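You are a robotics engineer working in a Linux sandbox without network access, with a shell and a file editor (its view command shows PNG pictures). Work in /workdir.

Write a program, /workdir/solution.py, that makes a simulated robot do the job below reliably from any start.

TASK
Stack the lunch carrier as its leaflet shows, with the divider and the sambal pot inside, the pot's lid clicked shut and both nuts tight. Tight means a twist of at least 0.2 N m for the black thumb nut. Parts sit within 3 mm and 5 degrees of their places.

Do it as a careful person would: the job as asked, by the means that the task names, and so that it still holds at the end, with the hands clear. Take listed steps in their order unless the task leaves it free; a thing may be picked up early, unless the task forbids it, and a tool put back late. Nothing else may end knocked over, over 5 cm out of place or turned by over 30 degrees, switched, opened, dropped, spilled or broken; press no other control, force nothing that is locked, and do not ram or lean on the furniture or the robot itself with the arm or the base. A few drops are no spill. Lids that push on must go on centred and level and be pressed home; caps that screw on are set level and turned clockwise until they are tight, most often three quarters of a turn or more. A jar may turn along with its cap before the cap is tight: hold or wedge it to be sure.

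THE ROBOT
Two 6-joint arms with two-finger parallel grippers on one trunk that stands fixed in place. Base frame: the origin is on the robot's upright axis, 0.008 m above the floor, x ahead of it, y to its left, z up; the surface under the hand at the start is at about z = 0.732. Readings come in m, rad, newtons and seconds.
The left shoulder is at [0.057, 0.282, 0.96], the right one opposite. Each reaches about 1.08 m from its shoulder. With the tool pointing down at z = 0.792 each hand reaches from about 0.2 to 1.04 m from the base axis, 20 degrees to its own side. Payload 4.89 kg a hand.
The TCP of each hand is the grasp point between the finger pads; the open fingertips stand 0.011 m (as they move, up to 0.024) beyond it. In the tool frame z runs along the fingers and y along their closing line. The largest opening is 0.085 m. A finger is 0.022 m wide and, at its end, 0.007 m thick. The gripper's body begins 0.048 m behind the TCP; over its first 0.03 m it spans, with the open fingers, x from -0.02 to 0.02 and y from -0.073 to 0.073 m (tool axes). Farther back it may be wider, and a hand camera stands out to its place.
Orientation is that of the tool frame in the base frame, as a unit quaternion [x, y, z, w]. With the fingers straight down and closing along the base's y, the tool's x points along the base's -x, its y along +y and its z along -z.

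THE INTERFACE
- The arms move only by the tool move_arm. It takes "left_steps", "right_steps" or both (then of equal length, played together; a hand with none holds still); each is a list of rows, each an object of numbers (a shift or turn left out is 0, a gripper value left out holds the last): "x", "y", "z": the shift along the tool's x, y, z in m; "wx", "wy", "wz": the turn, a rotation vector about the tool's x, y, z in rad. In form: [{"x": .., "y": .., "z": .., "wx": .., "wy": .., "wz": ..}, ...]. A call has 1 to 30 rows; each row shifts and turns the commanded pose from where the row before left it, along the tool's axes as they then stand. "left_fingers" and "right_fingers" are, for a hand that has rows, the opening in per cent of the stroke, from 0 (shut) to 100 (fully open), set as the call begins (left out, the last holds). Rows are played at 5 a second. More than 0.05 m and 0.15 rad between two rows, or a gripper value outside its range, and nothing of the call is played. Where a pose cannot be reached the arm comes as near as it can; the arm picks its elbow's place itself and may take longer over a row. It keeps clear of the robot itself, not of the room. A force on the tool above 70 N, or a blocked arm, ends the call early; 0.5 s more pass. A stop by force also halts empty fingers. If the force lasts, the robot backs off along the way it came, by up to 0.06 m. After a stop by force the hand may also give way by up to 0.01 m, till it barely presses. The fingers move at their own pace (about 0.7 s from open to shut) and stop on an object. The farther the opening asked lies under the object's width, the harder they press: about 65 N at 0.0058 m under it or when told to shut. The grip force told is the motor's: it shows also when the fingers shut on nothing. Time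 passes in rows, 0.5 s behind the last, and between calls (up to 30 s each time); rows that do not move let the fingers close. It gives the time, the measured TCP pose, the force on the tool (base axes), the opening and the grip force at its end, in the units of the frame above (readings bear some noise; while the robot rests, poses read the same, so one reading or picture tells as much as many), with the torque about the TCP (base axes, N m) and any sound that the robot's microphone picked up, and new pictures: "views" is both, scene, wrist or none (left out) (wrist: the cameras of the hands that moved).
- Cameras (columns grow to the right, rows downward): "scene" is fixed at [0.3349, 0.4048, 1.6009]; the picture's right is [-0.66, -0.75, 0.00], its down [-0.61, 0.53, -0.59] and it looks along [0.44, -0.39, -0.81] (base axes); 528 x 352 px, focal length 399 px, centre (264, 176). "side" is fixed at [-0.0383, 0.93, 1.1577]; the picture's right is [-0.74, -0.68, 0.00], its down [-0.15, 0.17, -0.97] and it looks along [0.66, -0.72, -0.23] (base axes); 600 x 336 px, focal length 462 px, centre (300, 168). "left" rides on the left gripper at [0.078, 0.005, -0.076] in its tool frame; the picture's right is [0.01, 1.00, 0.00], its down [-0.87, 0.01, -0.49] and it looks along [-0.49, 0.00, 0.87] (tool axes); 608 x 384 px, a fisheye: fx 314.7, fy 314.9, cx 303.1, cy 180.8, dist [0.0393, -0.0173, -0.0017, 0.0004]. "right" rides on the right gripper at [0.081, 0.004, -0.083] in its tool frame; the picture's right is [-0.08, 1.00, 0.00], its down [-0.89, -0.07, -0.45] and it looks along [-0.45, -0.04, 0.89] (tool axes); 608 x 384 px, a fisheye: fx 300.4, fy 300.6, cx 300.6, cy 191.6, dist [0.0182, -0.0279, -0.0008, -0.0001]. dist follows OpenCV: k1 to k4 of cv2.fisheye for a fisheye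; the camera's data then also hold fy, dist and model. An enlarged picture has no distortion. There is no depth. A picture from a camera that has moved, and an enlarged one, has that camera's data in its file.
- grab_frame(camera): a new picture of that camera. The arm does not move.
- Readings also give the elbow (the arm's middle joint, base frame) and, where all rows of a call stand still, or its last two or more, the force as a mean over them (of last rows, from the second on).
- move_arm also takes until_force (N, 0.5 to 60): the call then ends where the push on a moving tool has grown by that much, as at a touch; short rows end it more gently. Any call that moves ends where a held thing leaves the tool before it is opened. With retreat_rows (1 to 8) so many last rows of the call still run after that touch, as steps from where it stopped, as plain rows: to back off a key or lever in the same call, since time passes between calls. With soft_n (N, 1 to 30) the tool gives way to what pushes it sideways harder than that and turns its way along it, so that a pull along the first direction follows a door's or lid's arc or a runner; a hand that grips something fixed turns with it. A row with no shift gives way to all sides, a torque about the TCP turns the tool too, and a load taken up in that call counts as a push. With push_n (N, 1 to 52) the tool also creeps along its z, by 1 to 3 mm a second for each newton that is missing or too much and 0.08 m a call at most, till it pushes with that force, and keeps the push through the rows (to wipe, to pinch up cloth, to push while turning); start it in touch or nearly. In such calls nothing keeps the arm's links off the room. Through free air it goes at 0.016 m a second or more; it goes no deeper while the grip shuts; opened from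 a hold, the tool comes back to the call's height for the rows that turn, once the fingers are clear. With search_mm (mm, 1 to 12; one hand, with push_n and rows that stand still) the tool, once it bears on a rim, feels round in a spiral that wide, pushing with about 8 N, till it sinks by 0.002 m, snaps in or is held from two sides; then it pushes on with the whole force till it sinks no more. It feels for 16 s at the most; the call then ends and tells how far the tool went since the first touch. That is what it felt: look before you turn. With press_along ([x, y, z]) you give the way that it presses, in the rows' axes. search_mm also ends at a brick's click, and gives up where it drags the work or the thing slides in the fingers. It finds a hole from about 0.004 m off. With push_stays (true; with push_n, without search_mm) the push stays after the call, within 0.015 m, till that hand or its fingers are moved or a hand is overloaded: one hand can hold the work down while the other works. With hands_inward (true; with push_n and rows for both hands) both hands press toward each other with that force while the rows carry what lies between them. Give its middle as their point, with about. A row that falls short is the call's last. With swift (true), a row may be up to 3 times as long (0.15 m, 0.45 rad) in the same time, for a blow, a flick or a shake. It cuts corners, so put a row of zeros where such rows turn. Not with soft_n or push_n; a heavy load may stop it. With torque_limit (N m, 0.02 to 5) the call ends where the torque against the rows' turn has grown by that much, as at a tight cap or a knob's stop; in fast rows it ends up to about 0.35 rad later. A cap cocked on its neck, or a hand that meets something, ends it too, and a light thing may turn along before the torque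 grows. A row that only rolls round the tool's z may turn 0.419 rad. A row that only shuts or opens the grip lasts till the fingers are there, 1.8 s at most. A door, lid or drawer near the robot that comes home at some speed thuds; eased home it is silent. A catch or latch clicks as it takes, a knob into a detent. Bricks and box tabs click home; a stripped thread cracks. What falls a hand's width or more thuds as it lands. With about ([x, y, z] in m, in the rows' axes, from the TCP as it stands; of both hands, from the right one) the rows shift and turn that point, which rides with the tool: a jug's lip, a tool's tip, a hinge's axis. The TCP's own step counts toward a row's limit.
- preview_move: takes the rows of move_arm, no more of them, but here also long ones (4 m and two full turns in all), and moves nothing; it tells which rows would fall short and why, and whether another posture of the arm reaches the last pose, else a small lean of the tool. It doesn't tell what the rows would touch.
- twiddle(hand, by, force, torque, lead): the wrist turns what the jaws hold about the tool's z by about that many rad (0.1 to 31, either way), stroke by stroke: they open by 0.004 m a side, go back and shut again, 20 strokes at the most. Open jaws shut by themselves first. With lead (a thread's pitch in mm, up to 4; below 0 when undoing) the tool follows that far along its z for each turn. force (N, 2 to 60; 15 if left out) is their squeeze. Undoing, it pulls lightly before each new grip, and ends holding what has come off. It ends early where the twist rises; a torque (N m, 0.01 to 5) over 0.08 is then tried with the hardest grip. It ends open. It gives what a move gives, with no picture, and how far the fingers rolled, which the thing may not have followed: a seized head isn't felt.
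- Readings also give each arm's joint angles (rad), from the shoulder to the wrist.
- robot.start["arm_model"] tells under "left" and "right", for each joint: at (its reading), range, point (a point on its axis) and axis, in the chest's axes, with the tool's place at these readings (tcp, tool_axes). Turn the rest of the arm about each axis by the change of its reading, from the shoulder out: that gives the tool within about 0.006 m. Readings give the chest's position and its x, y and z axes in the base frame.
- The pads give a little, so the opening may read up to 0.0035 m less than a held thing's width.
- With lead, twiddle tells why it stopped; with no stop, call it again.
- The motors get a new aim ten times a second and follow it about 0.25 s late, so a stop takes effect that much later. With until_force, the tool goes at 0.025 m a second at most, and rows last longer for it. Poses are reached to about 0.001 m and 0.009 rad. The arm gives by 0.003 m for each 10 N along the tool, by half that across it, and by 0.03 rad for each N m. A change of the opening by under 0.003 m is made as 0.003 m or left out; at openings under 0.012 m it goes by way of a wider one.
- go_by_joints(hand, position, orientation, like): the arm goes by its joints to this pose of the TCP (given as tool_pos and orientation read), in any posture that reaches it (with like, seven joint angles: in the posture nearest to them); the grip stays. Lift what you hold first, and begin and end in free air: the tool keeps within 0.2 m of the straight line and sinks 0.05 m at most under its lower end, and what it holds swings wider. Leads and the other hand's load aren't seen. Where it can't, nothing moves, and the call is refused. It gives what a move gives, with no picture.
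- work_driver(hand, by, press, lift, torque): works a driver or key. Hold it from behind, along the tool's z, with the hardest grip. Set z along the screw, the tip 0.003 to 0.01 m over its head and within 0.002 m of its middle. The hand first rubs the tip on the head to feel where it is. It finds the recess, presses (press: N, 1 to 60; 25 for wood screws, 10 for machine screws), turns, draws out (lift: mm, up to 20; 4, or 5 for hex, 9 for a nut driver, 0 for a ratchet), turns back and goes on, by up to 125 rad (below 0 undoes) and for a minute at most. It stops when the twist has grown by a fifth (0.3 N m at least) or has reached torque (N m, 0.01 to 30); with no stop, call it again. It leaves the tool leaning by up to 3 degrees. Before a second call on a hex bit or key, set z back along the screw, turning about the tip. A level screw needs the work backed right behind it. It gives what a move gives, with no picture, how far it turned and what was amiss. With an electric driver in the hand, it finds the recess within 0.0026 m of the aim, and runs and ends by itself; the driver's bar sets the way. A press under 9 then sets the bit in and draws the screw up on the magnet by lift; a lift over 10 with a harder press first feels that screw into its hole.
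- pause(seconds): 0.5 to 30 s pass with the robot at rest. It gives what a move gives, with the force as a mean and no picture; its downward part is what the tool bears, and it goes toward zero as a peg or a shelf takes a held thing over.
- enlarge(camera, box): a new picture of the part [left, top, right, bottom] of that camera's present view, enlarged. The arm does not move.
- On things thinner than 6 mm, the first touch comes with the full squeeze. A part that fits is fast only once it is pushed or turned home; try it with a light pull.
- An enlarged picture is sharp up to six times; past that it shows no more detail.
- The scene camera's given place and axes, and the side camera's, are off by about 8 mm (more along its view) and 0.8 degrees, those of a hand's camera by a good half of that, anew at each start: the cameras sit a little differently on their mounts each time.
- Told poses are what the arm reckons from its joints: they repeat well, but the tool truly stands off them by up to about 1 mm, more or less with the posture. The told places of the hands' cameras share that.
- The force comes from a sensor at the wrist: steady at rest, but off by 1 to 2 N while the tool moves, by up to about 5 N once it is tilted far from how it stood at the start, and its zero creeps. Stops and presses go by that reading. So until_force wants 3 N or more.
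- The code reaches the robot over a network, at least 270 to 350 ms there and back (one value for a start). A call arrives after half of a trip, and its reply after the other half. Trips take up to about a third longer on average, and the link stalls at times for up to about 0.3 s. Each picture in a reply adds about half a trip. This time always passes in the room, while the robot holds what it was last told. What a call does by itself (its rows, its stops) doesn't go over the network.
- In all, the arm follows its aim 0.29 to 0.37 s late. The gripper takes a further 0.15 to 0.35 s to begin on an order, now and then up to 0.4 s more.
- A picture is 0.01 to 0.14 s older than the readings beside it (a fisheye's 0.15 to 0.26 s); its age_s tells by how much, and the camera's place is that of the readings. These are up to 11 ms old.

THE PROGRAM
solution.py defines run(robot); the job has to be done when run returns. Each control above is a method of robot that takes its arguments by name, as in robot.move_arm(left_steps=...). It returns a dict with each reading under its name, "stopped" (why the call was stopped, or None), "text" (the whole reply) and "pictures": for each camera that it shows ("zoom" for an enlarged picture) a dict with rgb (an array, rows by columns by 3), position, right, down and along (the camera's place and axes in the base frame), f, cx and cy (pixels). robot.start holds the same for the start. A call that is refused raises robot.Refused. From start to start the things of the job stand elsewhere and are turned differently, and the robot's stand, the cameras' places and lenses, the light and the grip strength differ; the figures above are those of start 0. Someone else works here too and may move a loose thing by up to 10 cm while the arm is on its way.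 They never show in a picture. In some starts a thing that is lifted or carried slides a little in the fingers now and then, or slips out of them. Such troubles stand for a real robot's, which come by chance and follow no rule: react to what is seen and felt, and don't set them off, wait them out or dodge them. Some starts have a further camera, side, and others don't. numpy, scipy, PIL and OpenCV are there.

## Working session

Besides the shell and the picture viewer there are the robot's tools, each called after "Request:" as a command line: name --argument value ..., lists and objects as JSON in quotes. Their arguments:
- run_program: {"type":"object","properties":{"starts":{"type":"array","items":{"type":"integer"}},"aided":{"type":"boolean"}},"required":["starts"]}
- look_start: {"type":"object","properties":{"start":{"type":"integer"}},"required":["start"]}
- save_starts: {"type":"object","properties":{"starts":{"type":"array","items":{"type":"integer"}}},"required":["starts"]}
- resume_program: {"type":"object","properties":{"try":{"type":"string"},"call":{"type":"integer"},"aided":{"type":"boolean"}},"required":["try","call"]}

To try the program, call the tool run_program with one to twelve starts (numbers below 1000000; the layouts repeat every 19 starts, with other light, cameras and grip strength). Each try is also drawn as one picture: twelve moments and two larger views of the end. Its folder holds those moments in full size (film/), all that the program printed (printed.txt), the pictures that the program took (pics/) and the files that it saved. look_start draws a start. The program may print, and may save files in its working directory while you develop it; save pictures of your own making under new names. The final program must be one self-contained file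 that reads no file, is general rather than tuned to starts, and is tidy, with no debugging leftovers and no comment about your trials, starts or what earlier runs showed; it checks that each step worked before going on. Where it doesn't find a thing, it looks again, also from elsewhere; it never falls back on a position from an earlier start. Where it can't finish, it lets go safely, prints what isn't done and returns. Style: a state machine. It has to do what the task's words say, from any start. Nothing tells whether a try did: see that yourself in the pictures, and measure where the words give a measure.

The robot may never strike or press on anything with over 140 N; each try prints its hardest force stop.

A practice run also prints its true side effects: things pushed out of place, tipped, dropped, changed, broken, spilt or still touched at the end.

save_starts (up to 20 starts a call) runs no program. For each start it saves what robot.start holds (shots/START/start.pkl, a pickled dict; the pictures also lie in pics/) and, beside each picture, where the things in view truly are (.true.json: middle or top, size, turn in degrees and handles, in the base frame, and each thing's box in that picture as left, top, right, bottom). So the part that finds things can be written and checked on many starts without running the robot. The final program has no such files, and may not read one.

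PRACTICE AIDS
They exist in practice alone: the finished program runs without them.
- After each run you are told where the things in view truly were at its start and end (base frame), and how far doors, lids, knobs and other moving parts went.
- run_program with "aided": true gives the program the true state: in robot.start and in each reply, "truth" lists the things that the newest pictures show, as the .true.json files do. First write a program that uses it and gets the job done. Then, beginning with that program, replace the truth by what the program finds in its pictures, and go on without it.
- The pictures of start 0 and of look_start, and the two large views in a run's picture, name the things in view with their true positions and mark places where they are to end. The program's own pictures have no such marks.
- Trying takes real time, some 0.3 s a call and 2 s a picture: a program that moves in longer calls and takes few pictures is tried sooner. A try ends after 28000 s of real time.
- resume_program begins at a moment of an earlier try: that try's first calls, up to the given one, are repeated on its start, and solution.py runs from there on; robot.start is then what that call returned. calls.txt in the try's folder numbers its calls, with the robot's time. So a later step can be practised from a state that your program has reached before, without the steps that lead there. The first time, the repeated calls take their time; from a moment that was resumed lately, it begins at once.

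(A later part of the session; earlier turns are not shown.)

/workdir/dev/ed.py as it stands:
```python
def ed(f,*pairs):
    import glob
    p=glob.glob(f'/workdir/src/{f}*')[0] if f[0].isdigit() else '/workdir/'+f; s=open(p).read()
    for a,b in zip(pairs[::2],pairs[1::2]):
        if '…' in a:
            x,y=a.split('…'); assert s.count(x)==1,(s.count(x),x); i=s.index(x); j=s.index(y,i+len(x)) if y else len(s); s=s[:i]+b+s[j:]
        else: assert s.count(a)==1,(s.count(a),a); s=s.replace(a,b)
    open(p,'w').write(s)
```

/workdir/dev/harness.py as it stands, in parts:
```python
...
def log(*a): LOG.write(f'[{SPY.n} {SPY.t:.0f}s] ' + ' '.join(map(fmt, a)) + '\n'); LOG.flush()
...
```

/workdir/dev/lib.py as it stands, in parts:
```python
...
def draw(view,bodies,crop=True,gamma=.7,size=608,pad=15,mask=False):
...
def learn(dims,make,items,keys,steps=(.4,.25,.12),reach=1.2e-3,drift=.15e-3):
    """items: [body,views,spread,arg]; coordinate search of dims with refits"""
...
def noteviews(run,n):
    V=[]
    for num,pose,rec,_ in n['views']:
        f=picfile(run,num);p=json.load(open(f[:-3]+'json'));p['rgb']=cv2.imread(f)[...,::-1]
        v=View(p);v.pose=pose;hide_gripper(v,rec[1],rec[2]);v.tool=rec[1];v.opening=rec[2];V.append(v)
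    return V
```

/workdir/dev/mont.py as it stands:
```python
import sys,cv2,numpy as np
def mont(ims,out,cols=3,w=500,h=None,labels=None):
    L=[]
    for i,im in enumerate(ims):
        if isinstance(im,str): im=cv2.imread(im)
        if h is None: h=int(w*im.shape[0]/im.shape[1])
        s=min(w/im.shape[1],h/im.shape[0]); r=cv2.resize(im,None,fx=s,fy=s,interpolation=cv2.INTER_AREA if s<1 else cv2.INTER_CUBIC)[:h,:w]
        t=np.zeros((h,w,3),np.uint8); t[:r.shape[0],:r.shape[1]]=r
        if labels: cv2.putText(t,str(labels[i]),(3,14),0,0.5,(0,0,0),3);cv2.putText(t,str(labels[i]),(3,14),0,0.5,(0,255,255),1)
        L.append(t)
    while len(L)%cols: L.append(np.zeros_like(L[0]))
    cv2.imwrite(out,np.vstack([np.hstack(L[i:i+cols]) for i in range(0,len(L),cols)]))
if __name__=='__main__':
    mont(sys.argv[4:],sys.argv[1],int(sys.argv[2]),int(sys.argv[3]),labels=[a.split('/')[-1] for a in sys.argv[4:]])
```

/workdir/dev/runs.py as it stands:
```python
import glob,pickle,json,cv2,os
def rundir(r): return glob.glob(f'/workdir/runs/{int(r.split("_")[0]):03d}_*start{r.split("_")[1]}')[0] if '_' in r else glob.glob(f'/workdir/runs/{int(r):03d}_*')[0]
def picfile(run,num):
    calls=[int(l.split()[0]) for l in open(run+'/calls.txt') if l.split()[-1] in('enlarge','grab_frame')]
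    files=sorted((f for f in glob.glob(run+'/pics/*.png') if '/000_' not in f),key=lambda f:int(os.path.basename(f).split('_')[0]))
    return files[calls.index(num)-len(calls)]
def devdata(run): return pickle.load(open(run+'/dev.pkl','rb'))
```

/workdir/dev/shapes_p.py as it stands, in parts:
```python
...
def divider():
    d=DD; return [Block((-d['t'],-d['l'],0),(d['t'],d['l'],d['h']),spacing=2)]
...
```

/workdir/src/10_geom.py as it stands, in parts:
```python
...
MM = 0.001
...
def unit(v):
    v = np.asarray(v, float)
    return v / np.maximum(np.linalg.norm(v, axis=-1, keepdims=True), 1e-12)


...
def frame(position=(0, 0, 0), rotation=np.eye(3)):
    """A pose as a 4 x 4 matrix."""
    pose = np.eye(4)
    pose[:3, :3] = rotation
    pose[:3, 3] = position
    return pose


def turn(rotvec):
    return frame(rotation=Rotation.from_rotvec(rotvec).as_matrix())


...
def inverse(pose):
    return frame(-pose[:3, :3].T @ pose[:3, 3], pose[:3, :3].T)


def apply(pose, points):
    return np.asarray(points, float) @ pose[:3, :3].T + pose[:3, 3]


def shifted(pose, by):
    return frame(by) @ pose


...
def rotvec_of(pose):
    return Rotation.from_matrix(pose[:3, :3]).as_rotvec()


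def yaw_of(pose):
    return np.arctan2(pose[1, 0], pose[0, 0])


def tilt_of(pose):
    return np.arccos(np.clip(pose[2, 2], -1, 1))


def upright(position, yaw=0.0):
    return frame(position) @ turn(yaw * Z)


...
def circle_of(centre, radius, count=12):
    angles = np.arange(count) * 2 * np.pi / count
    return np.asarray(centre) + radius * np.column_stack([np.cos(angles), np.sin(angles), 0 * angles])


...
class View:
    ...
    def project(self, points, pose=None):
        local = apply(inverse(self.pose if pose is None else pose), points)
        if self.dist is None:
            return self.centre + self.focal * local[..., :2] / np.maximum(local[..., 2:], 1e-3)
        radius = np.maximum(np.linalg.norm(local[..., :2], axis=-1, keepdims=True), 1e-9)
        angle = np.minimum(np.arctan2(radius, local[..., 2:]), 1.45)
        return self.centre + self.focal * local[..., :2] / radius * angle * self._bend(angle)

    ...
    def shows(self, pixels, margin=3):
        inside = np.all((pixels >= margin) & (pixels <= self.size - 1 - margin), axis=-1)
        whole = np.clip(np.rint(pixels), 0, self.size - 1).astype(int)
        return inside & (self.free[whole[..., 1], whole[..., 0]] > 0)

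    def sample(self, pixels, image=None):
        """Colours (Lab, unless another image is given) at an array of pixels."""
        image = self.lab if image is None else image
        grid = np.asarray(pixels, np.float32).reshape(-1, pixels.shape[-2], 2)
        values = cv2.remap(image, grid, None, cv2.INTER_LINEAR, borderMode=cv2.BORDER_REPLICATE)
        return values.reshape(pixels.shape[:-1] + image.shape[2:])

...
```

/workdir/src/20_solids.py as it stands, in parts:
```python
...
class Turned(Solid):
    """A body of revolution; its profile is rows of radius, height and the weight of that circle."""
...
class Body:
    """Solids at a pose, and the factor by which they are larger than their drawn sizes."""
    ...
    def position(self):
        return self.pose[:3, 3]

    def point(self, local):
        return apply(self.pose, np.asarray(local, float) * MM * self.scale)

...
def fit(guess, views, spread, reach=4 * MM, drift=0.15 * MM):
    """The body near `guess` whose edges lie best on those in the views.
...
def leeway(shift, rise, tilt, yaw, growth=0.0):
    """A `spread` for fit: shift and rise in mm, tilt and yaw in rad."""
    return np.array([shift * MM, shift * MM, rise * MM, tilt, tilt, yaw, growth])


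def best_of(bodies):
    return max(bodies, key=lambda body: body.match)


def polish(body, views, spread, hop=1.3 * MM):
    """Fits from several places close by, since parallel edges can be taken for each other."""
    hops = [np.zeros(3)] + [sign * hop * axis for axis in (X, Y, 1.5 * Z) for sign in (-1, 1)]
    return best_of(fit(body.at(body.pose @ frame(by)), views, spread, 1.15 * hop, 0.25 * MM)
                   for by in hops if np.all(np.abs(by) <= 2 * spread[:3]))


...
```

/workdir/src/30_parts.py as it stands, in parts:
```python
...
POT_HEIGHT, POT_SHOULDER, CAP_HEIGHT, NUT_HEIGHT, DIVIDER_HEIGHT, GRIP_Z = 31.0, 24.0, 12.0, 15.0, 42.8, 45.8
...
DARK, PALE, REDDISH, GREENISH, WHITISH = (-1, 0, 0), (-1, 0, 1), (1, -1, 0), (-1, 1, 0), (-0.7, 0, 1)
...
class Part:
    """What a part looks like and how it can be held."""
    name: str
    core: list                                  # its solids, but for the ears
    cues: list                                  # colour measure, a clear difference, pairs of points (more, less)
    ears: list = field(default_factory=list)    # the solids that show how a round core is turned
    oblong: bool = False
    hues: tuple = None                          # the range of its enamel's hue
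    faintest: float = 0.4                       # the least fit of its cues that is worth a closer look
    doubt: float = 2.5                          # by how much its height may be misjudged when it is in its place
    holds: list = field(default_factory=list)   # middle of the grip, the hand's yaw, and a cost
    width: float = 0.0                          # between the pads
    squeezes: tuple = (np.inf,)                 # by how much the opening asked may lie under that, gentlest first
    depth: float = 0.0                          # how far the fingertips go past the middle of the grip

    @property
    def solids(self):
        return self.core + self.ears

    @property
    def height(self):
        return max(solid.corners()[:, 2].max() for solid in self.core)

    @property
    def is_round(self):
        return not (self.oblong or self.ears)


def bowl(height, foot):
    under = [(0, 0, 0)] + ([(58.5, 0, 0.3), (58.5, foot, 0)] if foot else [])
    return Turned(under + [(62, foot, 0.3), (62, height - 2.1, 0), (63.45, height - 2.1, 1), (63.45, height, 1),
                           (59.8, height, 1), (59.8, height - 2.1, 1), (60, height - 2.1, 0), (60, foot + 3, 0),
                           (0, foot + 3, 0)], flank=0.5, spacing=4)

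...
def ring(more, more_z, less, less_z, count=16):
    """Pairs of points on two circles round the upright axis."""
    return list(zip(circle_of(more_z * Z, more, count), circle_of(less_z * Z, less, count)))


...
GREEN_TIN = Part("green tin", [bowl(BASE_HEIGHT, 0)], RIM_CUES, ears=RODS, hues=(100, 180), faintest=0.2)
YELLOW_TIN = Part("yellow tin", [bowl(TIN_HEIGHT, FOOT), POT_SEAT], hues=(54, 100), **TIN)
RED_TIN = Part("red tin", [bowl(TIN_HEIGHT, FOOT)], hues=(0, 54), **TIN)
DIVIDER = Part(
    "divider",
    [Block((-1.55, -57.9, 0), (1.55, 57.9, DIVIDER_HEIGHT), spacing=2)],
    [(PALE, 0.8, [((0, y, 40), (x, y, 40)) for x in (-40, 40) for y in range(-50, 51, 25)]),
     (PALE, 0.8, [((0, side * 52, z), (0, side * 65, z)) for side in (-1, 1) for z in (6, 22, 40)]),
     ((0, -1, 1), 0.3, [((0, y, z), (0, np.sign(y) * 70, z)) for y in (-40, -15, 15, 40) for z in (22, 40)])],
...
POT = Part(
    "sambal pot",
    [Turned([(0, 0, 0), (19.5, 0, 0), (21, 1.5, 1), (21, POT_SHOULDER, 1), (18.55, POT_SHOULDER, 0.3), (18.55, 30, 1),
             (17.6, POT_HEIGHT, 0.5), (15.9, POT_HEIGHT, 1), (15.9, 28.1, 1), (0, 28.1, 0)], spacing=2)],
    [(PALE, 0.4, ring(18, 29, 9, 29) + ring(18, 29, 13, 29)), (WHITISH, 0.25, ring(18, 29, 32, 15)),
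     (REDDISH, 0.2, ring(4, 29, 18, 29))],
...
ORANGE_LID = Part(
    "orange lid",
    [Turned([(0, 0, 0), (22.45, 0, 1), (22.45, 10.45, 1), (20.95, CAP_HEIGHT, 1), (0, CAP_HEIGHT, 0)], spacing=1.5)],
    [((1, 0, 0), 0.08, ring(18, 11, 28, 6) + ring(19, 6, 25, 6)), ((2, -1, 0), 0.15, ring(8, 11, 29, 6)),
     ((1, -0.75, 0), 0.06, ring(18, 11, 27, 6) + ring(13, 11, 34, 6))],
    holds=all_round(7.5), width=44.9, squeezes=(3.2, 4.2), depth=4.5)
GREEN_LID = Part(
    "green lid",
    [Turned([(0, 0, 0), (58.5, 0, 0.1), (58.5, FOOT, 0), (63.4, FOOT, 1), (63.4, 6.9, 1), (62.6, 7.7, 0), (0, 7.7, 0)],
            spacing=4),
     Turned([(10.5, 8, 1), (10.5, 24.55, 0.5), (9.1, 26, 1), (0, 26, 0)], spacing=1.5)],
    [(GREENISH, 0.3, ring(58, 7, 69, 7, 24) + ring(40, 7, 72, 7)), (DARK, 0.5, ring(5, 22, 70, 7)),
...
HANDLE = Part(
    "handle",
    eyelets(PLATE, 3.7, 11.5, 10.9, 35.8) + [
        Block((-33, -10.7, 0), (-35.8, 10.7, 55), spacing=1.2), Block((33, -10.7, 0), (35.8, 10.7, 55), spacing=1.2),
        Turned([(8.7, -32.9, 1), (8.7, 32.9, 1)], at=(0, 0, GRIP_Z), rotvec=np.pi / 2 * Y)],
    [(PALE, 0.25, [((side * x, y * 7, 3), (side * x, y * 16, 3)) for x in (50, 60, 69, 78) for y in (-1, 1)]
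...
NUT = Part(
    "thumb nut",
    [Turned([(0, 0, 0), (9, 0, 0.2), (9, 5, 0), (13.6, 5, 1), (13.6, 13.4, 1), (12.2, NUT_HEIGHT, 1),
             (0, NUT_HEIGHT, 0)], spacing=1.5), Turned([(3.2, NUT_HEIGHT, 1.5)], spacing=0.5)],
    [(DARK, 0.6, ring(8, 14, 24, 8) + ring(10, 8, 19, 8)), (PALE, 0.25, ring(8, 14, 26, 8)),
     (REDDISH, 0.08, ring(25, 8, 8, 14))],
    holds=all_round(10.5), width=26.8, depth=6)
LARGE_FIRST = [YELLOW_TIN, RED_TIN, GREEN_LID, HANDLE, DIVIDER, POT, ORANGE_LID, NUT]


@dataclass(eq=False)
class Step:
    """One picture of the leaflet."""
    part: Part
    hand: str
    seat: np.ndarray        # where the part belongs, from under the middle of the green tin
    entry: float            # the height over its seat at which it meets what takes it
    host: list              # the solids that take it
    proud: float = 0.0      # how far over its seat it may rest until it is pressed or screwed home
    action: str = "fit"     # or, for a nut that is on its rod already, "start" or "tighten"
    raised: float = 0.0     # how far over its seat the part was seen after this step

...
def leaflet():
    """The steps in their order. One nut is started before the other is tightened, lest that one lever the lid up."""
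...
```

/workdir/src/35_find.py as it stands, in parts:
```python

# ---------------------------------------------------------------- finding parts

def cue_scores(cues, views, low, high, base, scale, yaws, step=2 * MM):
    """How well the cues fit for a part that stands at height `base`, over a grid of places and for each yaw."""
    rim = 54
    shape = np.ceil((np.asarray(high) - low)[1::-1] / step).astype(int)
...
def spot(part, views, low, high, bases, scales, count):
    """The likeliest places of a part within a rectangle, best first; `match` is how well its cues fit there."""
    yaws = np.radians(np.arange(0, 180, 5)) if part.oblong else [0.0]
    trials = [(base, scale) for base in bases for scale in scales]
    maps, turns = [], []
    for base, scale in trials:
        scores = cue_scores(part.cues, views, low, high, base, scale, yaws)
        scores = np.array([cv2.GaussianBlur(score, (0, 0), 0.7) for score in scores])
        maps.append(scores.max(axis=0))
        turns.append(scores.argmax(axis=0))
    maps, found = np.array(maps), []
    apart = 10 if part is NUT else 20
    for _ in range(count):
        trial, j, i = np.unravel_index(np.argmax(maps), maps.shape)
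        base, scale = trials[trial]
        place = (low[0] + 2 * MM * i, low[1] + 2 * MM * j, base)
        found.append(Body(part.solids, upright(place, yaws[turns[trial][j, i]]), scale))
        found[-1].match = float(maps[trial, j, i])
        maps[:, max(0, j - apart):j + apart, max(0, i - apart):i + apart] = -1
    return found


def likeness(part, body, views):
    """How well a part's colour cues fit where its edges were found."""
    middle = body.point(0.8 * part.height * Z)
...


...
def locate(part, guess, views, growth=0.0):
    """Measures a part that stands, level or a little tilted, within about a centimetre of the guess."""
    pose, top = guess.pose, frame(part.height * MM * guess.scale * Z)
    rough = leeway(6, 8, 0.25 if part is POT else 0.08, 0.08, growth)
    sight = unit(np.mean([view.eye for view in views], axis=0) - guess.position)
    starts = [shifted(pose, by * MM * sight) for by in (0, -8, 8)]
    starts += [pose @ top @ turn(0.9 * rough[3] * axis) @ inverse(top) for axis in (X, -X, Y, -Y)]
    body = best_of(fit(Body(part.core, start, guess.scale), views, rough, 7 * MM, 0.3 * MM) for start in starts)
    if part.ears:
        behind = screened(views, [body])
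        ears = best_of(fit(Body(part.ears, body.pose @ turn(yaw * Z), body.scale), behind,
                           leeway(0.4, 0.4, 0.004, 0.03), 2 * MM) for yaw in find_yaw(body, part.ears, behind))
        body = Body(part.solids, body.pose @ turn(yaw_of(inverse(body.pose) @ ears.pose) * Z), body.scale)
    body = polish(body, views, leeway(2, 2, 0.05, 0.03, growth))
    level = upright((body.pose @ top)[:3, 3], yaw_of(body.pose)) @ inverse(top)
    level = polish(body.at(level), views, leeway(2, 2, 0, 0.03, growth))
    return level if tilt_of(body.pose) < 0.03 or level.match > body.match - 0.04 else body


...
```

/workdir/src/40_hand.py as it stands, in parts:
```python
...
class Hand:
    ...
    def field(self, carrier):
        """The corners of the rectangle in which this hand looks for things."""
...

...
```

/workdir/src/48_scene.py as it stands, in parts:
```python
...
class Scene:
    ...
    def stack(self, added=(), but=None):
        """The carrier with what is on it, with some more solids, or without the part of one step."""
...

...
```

View /tmp/v/a.png

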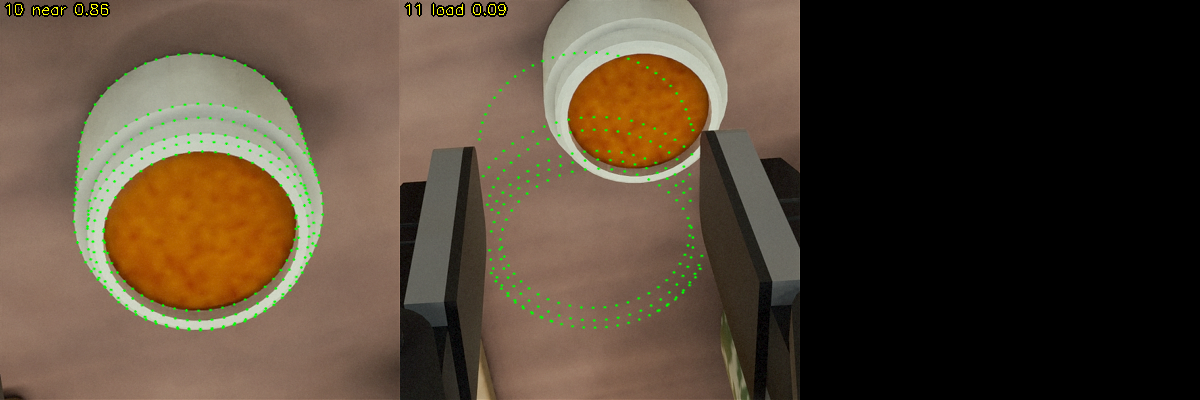

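```bash
cd /workdir && . dev/env
cat > dev/fallen.py <<'E'
from lib import *
def fallen():
    for s in (25,27,28,29,33):
        run=f'/workdir/runs/019_start{s}'; d=devdata(run); N=d['notes']
        D=pickle.load(open(run+'/drops.pkl','rb'))
        car=[n for n in N if n['tag']=='carrier'][-1]; car=Body(GREEN_TIN.solids,car['pose'],car['scale'])
        sw={h:noteviews(run,N[i]) for i,h,_ in D[-2:]}
        yield s,car,sw,D[-1][2],[(name,t,noteviews(run,N[i])) for i,name,t in D[:-2]]
E
python - <<'E'
from fallen import *
I=[];L=[]
for s,car,sw,T,F in fallen():
    for name,t,V in F:
        if t['tilt']>10: I.append(V[0].rgb[...,::-1]);L.append(f"{s} {name} {t['tilt']}")
mont(I,'/tmp/v/a.png',4,330,260,L)
E
```

```text
(no output)
```

View /tmp/v/a.png

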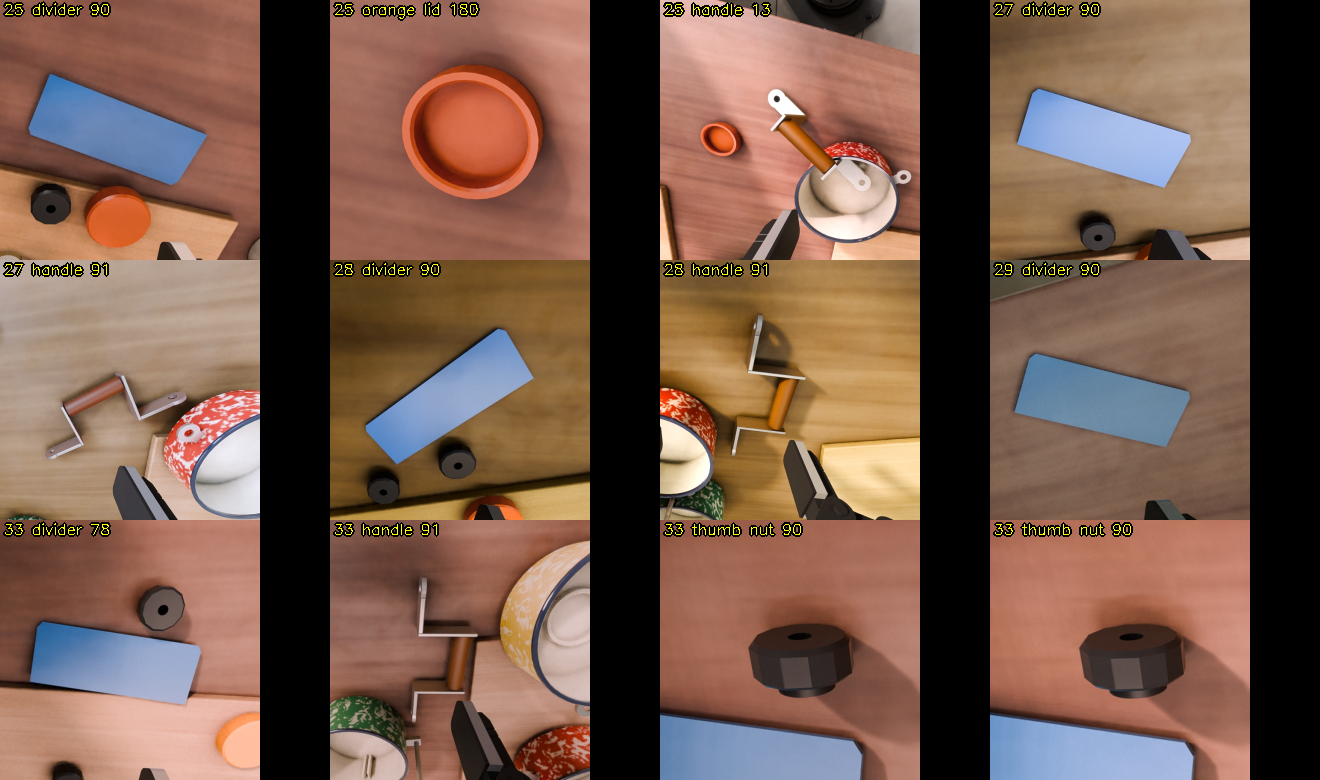

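```bash
cd /workdir && . dev/env; cat dev/t_loc3.py | head -30; cat > /tmp/t1.py <<'E'
from fallen import *
P={p.name:p for p in LARGE_FIRST}
def tumbles(part):
    if part.oblong:
        long=Y if part is DIVIDER else X
        return [turn(p*np.cross(long,Z))@turn(r*long) for p in (0,-.25,.25) for r in np.radians(np.arange(-110,111,20))]
    return [turn(t*a) for t in ((0.25,0.5) if part.ears else (0.5,1.05,1.57,2.1,2.8)) for a in circle_of(0,1,12)]
I=[];L=[];R={}
for s,car,sw,T,F in fallen():
    for name,t,V in F:
        if t['tilt']<10: continue
        part=P[name];mid=frame(part.height/2*MM*car.scale*Z)
        best=None
        for yw in ([0] if not part.oblong else np.arange(0,180,12)):
            pose=upright(np.array(t['centre']),np.radians(yw))
            b=best_of(fit(Body(part.solids,pose@q@inverse(mid),car.scale),V,leeway(6,6,.2,.2),7*MM,.3*MM) for q in tumbles(part)[:12 if part.oblong else None])
            if best is None or b.match>best.match: best=b
        b=polish(best,V,leeway(2,2,.05,.05)); R[s,name]=b.pose
        print(s,name,t['tilt'],round(b.match,2),np.degrees(tilt_of(b.pose)).round(),(b.point(part.height/2*Z)-t['centre'])*1e3,flush=True)
pickle.dump(R,open('/workdir/dev/fallen_poses.pkl','wb'))
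E
time python /tmp/t1.py
```

```text
import pickle,numpy as np
np.set_printoptions(precision=2,suppress=True,linewidth=200)
O={**pickle.load(open('/tmp/loc0.pkl','rb')),**pickle.load(open('/tmp/loc1.pkl','rb'))}
for n in dict.fromkeys(k[1] for k in O):
    A=np.array([[k[0],v[2],*v[3],v[4],v[5],v[6]*100,v[7]] for k,v in O.items() if k[1]==n])
    print(n,'med',np.median(A[:,1:],0),'sd',A[:,1:].std(0),'minmatch',A[:,1].min().round(2))
    for a in A:
        if np.abs(a[2:5]).max()>2.2 or abs(a[5])>1.5 or abs(a[6])>2: print('    ',a)
25 divider 90 0.83 91.0 [-0.74  0.34  1.68]
25 orange lid 180 0.55 150.0 [-0.04  1.21 -0.23]
25 handle 13 0.79 13.0 [-0.53  0.61  0.82]
27 divider 90 0.76 92.0 [-1.06 -0.61  1.97]
27 handle 91 0.74 90.0 [-0.87 -1.18  1.6 ]
28 divider 90 0.71 89.0 [-0.58 -0.22  1.74]
28 handle 91 0.68 92.0 [-0.48 -0.65  0.92]
29 divider 90 0.76 88.0 [0.26 0.12 0.85]
33 divider 78 0.86 105.0 [-0.71 -0.2   2.14]
33 handle 91 0.65 90.0 [ 0.2   0.38 -0.1 ]
33 thumb nut 90 0.83 90.0 [0.2  0.34 0.96]
33 thumb nut 90 0.83 90.0 [0.23 0.43 0.9 ]
real	0m57.891s
user	0m57.707s
sys	0m0.128s
```

```bash
cd /workdir && . dev/env; cat > /tmp/t2.py <<'E'
from fallen import *
R=pickle.load(open('/workdir/dev/fallen_poses.pkl','rb'));I=[]
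for s,car,sw,T,F in fallen():
    for name,t,V in F:
        if name=='orange lid' and t['tilt']>90:
            pose=frame(np.array(t['centre']))@turn(np.pi*X)@frame(-6*MM*Z)
            d=dict(r=18.6,z=9.)
            mk=lambda:[Turned([(0,d['z'],0),(d['r'],d['z'],1),(d['r'],0,1),(22.45,0,1),(22.45,10.45,1),(20.95,12,1),(0,12,0)],spacing=1.5)]
            b=polish(fit(Body(mk(),pose,car.scale),V,leeway(3,3,0,0)),V,leeway(2,2,0,0)); it=[[b,V,leeway(1,1,0,0)]]
            learn(d,mk,it,['r','z'],(.5,.25)); I.append(draw(V[0],[it[0][0]],size=400))
        if name=='divider':
            b=Body(DIVIDER.solids,R[s,name],car.scale)
            if s in (27,33):
                side=np.sign(b.pose[2,0])*1.55
                for y,z in ((57.9,0),(57.9,42.8)):
                    g=np.stack(np.meshgrid([side],y+np.arange(-8,4,.04),z+np.arange(-6,6,.04),indexing='ij'),-1)[0]
                    im=V[0].sample(V[0].project(b.point(g)),V[0].rgb)[...,::-1].copy(); im[::25,::25]=255; im[200,::4]=im[::4,150]=(0,255,0); I.append(im)
mont(I,'/tmp/v/a.png',5,260)
E
python /tmp/t2.py
```

```text
0.733 {'r': 18.8, 'z': 10.04}
0.753 {'r': 18.47, 'z': 9.76}
```

View /tmp/v/a.png

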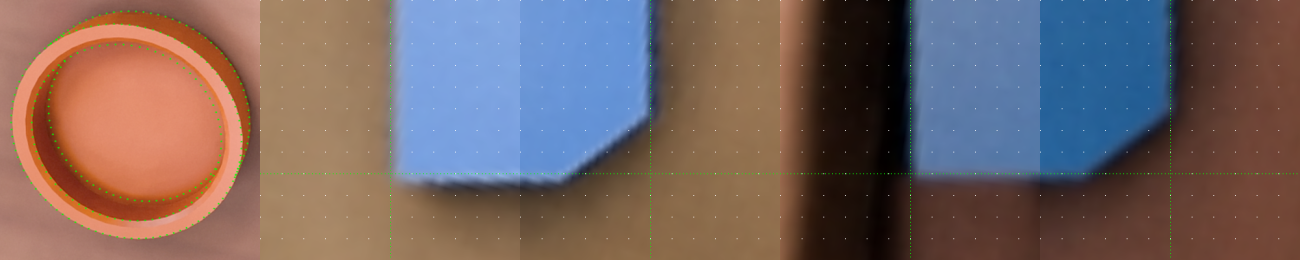

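```bash
cd /workdir && . dev/env; grep -c "fallen" src/*.py | tr '\n' ' '; python - <<'E'
from ed import ed
ed('30','''    depth: float = 0.0                          # how far the fingertips go past the middle of the grip
''','''    depth: float = 0.0                          # how far the fingertips go past the middle of the grip
    gape: float = 15.0                          # by how much the fingers open wider than that width
    stance: np.ndarray = field(default_factory=frame)   # how it lies on the table
    fallen: "Part" = None                       # how it looks and is held when it has fallen over
''','''    @property
    def is_round(self):
        return not (self.oblong or self.ears)
''','''    @property
    def middle(self):
        return self.height / 2 * Z

    @property
    def is_round(self):
        return not (self.oblong or self.ears)

    @property
    def looks(self):
        return [self, self.fallen] if self.fallen else [self]

    def may_fall(self, axis, cues, **grip):
        """Adds how the part looks when it lies on its side, fallen over about this axis."""
        pose = turn(np.pi / 2 * axis) @ frame(-self.middle)
        lowest = min(apply(pose, solid.corners())[:, 2].min() for solid in self.core)
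        self.fallen = replace(self, cues=cues, stance=shifted(pose, -lowest * Z), gape=9.0, **grip)
''','''    [Turned([(0, 0, 0), (22.45, 0, 1), (22.45, 10.45, 1), (20.95, CAP_HEIGHT, 1), (0, CAP_HEIGHT, 0)], spacing=1.5)],
''','''    [Turned([(0, 9.8, 0), (18.5, 9.8, 0.6), (18.5, 1.1, 0.6), (19.6, 0, 1), (22.45, 0, 1), (22.45, 10.45, 1),
             (20.95, CAP_HEIGHT, 1), (0, CAP_HEIGHT, 0)], spacing=1.5)],
''','''LARGE_FIRST = [YELLOW_TIN, RED_TIN, GREEN_LID, HANDLE, DIVIDER, POT, ORANGE_LID, NUT]
''','''LARGE_FIRST = [YELLOW_TIN, RED_TIN, GREEN_LID, HANDLE, DIVIDER, POT, ORANGE_LID, NUT]

FACE = ([((side * 13, y, 2), (side * 30, y, 2)) for side in (-1, 1) for y in (-45, -15, 15, 45)]
        + [((x, side * 50, 2), (x, side * 67, 2)) for side in (-1, 1) for x in (-10, 10)])
DIVIDER.may_fall(Y, [(PALE, 0.6, FACE), ((0, -1, 1), 0.25, FACE)], width=DIVIDER_HEIGHT, squeezes=(2.5, 4), depth=5)
HANDLE.may_fall(
    X, [(PALE, 0.2, [((side * x, 26, 11), (side * x, y, 11)) for x in (45, 58) for y in (10, 42)]
         + [((side * 34.4, y, 11), (side * x, y, 11)) for x in (18, 50) for y in (0, 12)]) for side in (-1, 1)]
    + [((0.5, -1, -0.5), 0.4, [((x, -18, 11), (x, y, 11)) for x in (-24, -8, 8, 24) for y in (-36, 0)])],
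    width=71.6, depth=4)
POT.may_fall(X, [(WHITISH, 0.25, ring(8, 21, 36, 21) + ring(13, 21, 30, 21))], depth=8)
ORANGE_LID.may_fall(X, [((2, -1, 0), 0.15, ring(3, 22, 29, 22)), ((1, -0.75, 0), 0.06, ring(4, 22, 27, 22))], depth=4)
NUT.may_fall(X, [(DARK, 0.6, ring(5, 13, 22, 13)), (PALE, 0.25, ring(5, 13, 26, 13))], depth=4)
''')
ed('35','''    yaws = np.radians(np.arange(0, 180, 5)) if part.oblong else [0.0]
''','''    yaws = np.radians(np.arange(0, 180, 5)) * (2 if tilt_of(part.stance) else 1) if part.oblong else [0.0]
''','''        found.append(Body(part.solids, upright(place, yaws[turns[trial][j, i]]), scale))
''','''        stance = frame(part.stance[:3, 3] * MM * scale, part.stance[:3, :3])
        found.append(Body(part.solids, upright(place, yaws[turns[trial][j, i]]) @ stance, scale))
''','def likeness(…def has_colour','''def respot(part, body, views, reach=8 * MM, rises=(0,)):
    """Where, close to a body, the colour cues of the standing or fallen part fit best."""
    middle = body.point(part.middle)
    bases = [middle[2] - apply(look.stance, part.middle)[2] * MM * body.scale for look in part.looks]
    return best_of(spot(look, views, middle[:2] - reach, middle[:2] + reach + MM, np.add(base, rises), [body.scale], 1)[0]
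                   for look, base in zip(part.looks, bases))


''','def locate(…    if part.ears:','''def tumbles(part, guess):
    """The poses, round the middle of the guess, in which a part may have come to lie."""
    if part.oblong:
        long = unit(rotvec_of(part.fallen.stance))
        turns = [turn(pitch * np.cross(long, Z)) @ turn(roll * long)
                 for pitch in (0, -0.25, 0.25, -0.5, 0.5) for roll in np.radians(np.arange(-108, 109, 18))]
        ahead = guess.pose[:3, :3] @ long
        yaw = np.arctan2(np.cross(long, ahead)[2], long @ ahead)
    else:
        tilts = (0.22, 0.45) if part.ears else (0.55, 1.05, 1.57, 2.2, 3.0)
        turns, yaw = [turn(tilt * axis) for tilt in tilts for axis in circle_of(0, 1)], 0.0
    return [upright(guess.point(part.middle), yaw) @ way @ frame(-part.middle * MM * guess.scale) for way in turns]


def right_way_round(divider, views):
    """A lying divider, turned so that its cut-off corners are the lower ones."""
    ends = [(np.sign(divider.pose[2, 0]) * 1.5, side, end) for end in (-1, 1) for side in (-1, 1)]
    corners, within = (divider.point(DIVIDER.middle + np.multiply(ends, out)) for out in ((1, 57.2, 20.4), (1, 53, 16)))
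    cut = sum(np.linalg.norm(view.sample(view.project(corners)) - view.sample(view.project(within)), axis=1)
              * view.shows(view.project(corners)) for view in views)
    if cut[2:].sum() > cut[:2].sum():
        divider.pose = divider.pose @ frame(DIVIDER_HEIGHT * MM * divider.scale * Z) @ turn(np.pi * X)
    return divider


def locate(part, guess, views, growth=0.0):
    """Measures a part that stands or lies within about a centimetre of the guess."""
    pose, top = guess.pose, frame(part.height * MM * guess.scale * Z)
    rough = leeway(6, 8, 0.25 if part is POT else 0.08, 0.08, growth)
    sight = unit(np.mean([view.eye for view in views], axis=0) - guess.position)
    starts = [shifted(pose, by * MM * sight) for by in (0, -8, 8)]
    starts += [pose @ top @ turn(0.9 * rough[3] * axis) @ inverse(top) for axis in (X, -X, Y, -Y)]
    body = best_of(fit(Body(part.core, start, guess.scale), views, rough, 7 * MM, 0.3 * MM) for start in starts)
    if part.holds and body.match < 0.85:
        tumbled = best_of(fit(Body(part.core, start, guess.scale), views, leeway(6, 6, 0.2, 0.2), 7 * MM, 0.3 * MM)
                          for start in tumbles(part, guess))
        log("tumbled", body.match, tumbled.match, np.degrees(tilt_of(tumbled.pose)))  #DEV
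        body = tumbled if tumbled.match > body.match + (0.08 if tilt_of(body.pose) < FALLEN else 0) else body
''','''    body = polish(body, views, leeway(2, 2, 0.05, 0.03, growth))
''','''    body = polish(body, views, leeway(2, 2, 0.05, 0.03, growth))
    if tilt_of(body.pose) > FALLEN:
        return right_way_round(body, views) if part is DIVIDER else body
''','''# ---------------------------------------------------------------- finding parts
''','''# ---------------------------------------------------------------- finding parts

FALLEN = 0.9    # rad: the tilt past which a part has to be righted before it can be used

''')
E
cat dev/t_loc.py dev/t_loc2.py | cut -c1-260
```

```text
src/10_geom.py:0 src/20_solids.py:0 src/22_hand_shape.py:0 src/25_calib.py:0 src/30_parts.py:0 src/35_find.py:0 src/40_hand.py:0 src/45_plan.py:0 src/48_scene.py:0 src/50_job.py:1 exec(open('/workdir/dev/lib.py').read())
cv2.setNumThreads(1)
MO=pickle.load(open('dev/sift_mounts.pkl','rb'))
K={'nut':['nut0','nut1'],'pot':['sambal pot'],'orange lid':['orange lid'],'green lid':['green lid'],'divider':['blue divider'],'handle':['carrying handle'],'tin':['green tin','yellow tin','red tin']}
R={}
for s in STARTS[int(sys.argv[1])::2]:
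    T,D=data(s);z=T['green tin']['foot_top_z'][0];sc=true_scale(T)
    for k,ns in K.items():
        h='left' if k=='tin' else 'right'
        V=[mkview(d,MO[s,h]) for d in D if d['tag']=='survey' and d['hand']==h]
        lo,hi=((.38,-.2),(1.0,.56)) if k=='tin' else ((.36,-.6),(1.1,.25))
        F=spot(k,V,np.array(lo),np.array(hi),[z-.003*(k=='tin'),z+.01] if k not in('handle','divider') else [z+.008],[sc],len(ns)+2)
        if k=='orange lid': print(s,[(round(f[0]*100),round(1e3*np.linalg.norm(f[1][:2,3]-T[k]['centre'][:2]))) for f in F])
        for n in ns:
            f=min(F,key=lambda f:np.linalg.norm(f[1][:2,3]-T[n]['centre'][:2])); R[s,n]=f
pickle.dump(R,open(f'/tmp/spots{sys.argv[1]}.pkl','wb'))
exec(open('/workdir/dev/lib.py').read())
cv2.setNumThreads(1)
MO=pickle.load(open('dev/mounts.pkl','rb'))
N={'green tin':'green tin','yellow tin':'yellow tin','red tin':'red tin','sambal pot':'pot','orange lid':'orange lid','green lid':'green lid','blue divider':'divider','carrying handle':'handle','nut0':'nut','nut1':'nut'}
R=pickle.load(open(f'/tmp/spots{sys.argv[1]}.pkl','rb'));O={}
for s in STARTS[int(sys.argv[1])::2]:
    T,D=data(s);sc=true_scale(T)
    for n,k in N.items():
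        h='left' if 'tin' in k else 'right'
        V=[mkview(d,MO[s,h]) for d in D if d['tag']==n and d['hand']==h];t=time.time()
        b=locate(k,R[s,n][1],sc,V,.02 if n=='green tin' else 0)
        if n=='green tin': sc=b.scale
        c=b.point([0,0,Body(b.solids,np.eye(4)).corners()[:,2].max()*500])
        e=(c-T[n]['centre'])*1e3
        O[s,n]=(b.pose,b.scale,b.match,e,np.degrees(wrap(yaw_of(b.pose)-np.radians(T[n]['yaw']),np.pi)) if k in EARS or k in('divider','handle') else 0,np.degrees(tilt_of(b.pose))-T[n]['tilt'],b.scale/true_scale(T),time.time()-t)
pickle.dump(O,open(f'/tmp/loc{sys.argv[1]}.pkl','wb'))
```

```bash
cd /workdir && . dev/env; cat > dev/t_fallen.py <<'E'
from fallen import *
cv2.setNumThreads(1)
P={p.name:p for p in LARGE_FIRST}
for s,car,sw,T,F in fallen():
    z=car.position[2]
    for name,t,V in F:
        part=P[name]
        if part.ears and t['tilt']<3: continue
        t0=time.time(); side=1 if part.ears else -1
        near,far=car.position[1]+np.sort([.54*side,-.28*side])
        G=[]
        for look in part.looks:
            G+=[(g,look is not part) for g in spot(look,sw['left' if part.ears else 'right'],np.array([.34,near]),np.array([1.12,far]),z+np.array([0,.01] if look is part else [0,.012,.03,.05]),[car.scale],4)]
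        G.sort(key=lambda g:-g[0].match); E=[np.linalg.norm(g.point(part.middle)-t['centre'])*1e3 for g,_ in G]
        g=[g for (g,_),e in zip(G,E) if e<40]
        print(s,name,t['tilt'],' '.join(f"{g.match:.2f}{'f'*f}{'*'*int(e<40)}" for (g,f),e in list(zip(G,E))[:5]),end=' | ');t1=time.time()
        if not g: print(); continue
        r=respot(part,g[0],V,20*MM,np.arange(-3,4)*8*MM); b=locate(part,r,V)
        print('re',(r.point(part.middle)-t['centre']).round(3)*1e3,'m',round(b.match,2),'tilt',np.degrees(tilt_of(b.pose)).round(),((b.point(part.middle)-t['centre'])*1e3).round(1),'like',round(respot(part,b,V).match,2),f'{t1-t0:.0f}+{time.time()-t1:.0f}s',flush=True)
E
cat > dev/t_upright.py <<'E'
from lib import *
cv2.setNumThreads(1)
S=leaflet();seen={}
def log(*a): seen['l']=a[1:]
import lib; lib.log=log
for run in sorted(glob.glob('/workdir/runs/01[78]_*')):
    for n in devdata(run)['notes']:
        if n['tag']!='part' or n['match']<.55: continue
        part=S[n['step']].part;V=noteviews(run,n);seen.clear()
        g=Body(part.solids,upright(n['pose'][:3,3]+(.002,-.002,.003),yaw_of(n['pose'])*part.oblong+.03),n['scale']);b=locate(part,g,V)
        d=np.linalg.norm(b.position-n['pose'][:3,3])*1e3;l=seen.get('l');k=respot(part,b,V).match
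        if d>1 or b.match<.7 or k<.55 or (l and l[2]>20 and l[1]>l[0]-.08): print(run[-11:],part.name,round(n['match'],2),round(b.match,2),round(d,1),np.round(l or 0,2),round(k,2),flush=True)
E
(python dev/t_upright.py > /tmp/up.txt 2>&1 &) ; timeout 550 python dev/t_fallen.py; cat /tmp/up.txt
```

```text
25 divider 90 0.93f* 0.61* 0.47f 0.42f 0.41f | re [0. 0. 1.] m 0.83 tilt 91.0 [-0.7  0.3  1.7] like 0.95 10+2s
25 orange lid 180 0.94f 0.91f 0.89f* 0.89f 0.78* | re [-2.  0.  5.] m 0.75 tilt 179.0 [-0.8  0.8  1.5] like 0.94 2+3s
25 red tin 6 0.74 0.62* 0.41 0.14 | re [-12.   1.  19.] m 0.84 tilt 6.0 [-0.5 -0.1 -0.7] like 0.53 0+2s
25 handle 13 0.47 0.43f 0.42f 0.41f 0.41* | re [ -4. -10.  17.] m 0.21 tilt 44.0 [-1.9 -8.   6.8] like 0.38 10+5s
25 thumb nut 0 0.90 0.89f 0.62f 0.56f 0.51 | 
27 divider 90 0.92f* 0.58* 0.52f 0.51f 0.47f | re [ 0. -0.  1.] m 0.76 tilt 88.0 [-1.1 -0.6  2. ] like 0.95 9+2s
27 yellow tin 6 0.55 0.40* 0.32 0.17 | re [ 0.  2. -3.] m 0.69 tilt 6.0 [-0.6 -0.1 -0.4] like 0.43 0+2s
27 orange lid 0 0.89f 0.86* 0.85f 0.83f 0.83f | re [ 0. -1.  2.] m 0.92 tilt 0.0 [-0.7 -0.9  1.6] like 0.94 1+3s
27 handle 91 0.58f* 0.46 0.43 0.43f 0.43f | re [ 3. -1.  2.] m 0.74 tilt 90.0 [-0.9 -1.2  1.6] like 0.53 8+4s
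28 divider 90 0.91f* 0.74* 0.53f 0.51 0.50f | re [ 1. -3.  1.] m 0.71 tilt 89.0 [-0.6 -0.2  1.7] like 0.95 8+2s
28 orange lid 0 0.93f 0.92f 0.90f 0.90* 0.88f | re [-3. -2.  8.] m 0.98 tilt 0.0 [-0.1 -0.7  0.6] like 0.9 1+2s
28 handle 91 0.48f* 0.42 0.42f 0.41f 0.41f | re [-1.  0. 13.] m 0.68 tilt 92.0 [-0.5 -0.6  0.9] like 0.49 8+4s
28 thumb nut 0 0.73 0.73f 0.54f 0.52f 0.52 | 
29 divider 90 0.77f* 0.46f 0.45* 0.37f 0.35f | re [1. 2. 0.] m 0.8 tilt 81.0 [ 1.4  0.2 -3.4] like 0.95 8+2s
33 divider 78 0.88f* 0.62* 0.48f* 0.39f 0.39f | re [-3.  1.  8.] m 0.86 tilt 75.0 [-0.7 -0.2  2.1] like 0.93 8+1s
33 yellow tin 8 0.73 0.50 0.44* 0.14 | re [-1.  1.  3.] m 0.74 tilt 8.0 [0.8 0.1 0.4] like 0.46 0+2s
33 orange lid 0 0.95f 0.90f 0.86f 0.85* 0.83f | re [ 1. -0. -0.] m 0.98 tilt 0.0 [-0.2  0.2  0.2] like 0.91 1+1s
33 handle 91 0.53f* 0.43f 0.43f 0.41f 0.38 | re [-1. 10. 12.] m 0.41 tilt 98.0 [-0.1  2.9  0.2] like 0.4 8+4s
33 thumb nut 90 0.67f 0.60f* 0.59 0.52f 0.51f | re [  8.   1. -15.] m 0.83 tilt 90.0 [0.2 0.3 0.9] like 0.68 1+2s
33 thumb nut 90 0.67f 0.60f* 0.59 0.52f 0.51f | re [  8.   1. -15.] m 0.83 tilt 90.0 [0.2 0.4 0.9] like 0.68 1+2s
017_start19 sambal pot 0.76 0.86 24.7 [  0.76   0.86 179.89] 0.74
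017_start19 green lid 0.66 0.66 0.0 [0.64 0.64 0.54] 0.9
017_start36 yellow tin 0.7 0.7 0.0 [0.59 0.68 6.4 ] 0.45
017_start36 sambal pot 0.7 0.7 0.0 [  0.7    0.77 179.85] 0.8
017_start37 divider 0.7 0.9 4.6 0 0.76
017_start37 sambal pot 0.74 0.74 0.0 [  0.74   0.78 179.96] 0.79
017_start37 green lid 0.66 0.66 0.0 [0.62 0.62 0.29] 0.92
018_start20 sambal pot 0.78 0.89 25.1 [  0.79   0.89 179.84] 0.66
018_start20 green lid 0.67 0.67 0.0 [0.64 0.63 0.32] 0.93
018_start21 sambal pot 0.74 0.74 0.1 [  0.75   0.79 179.94] 0.81
018_start22 sambal pot 0.84 0.84 0.0 [  0.84   0.86 179.91] 0.94
```

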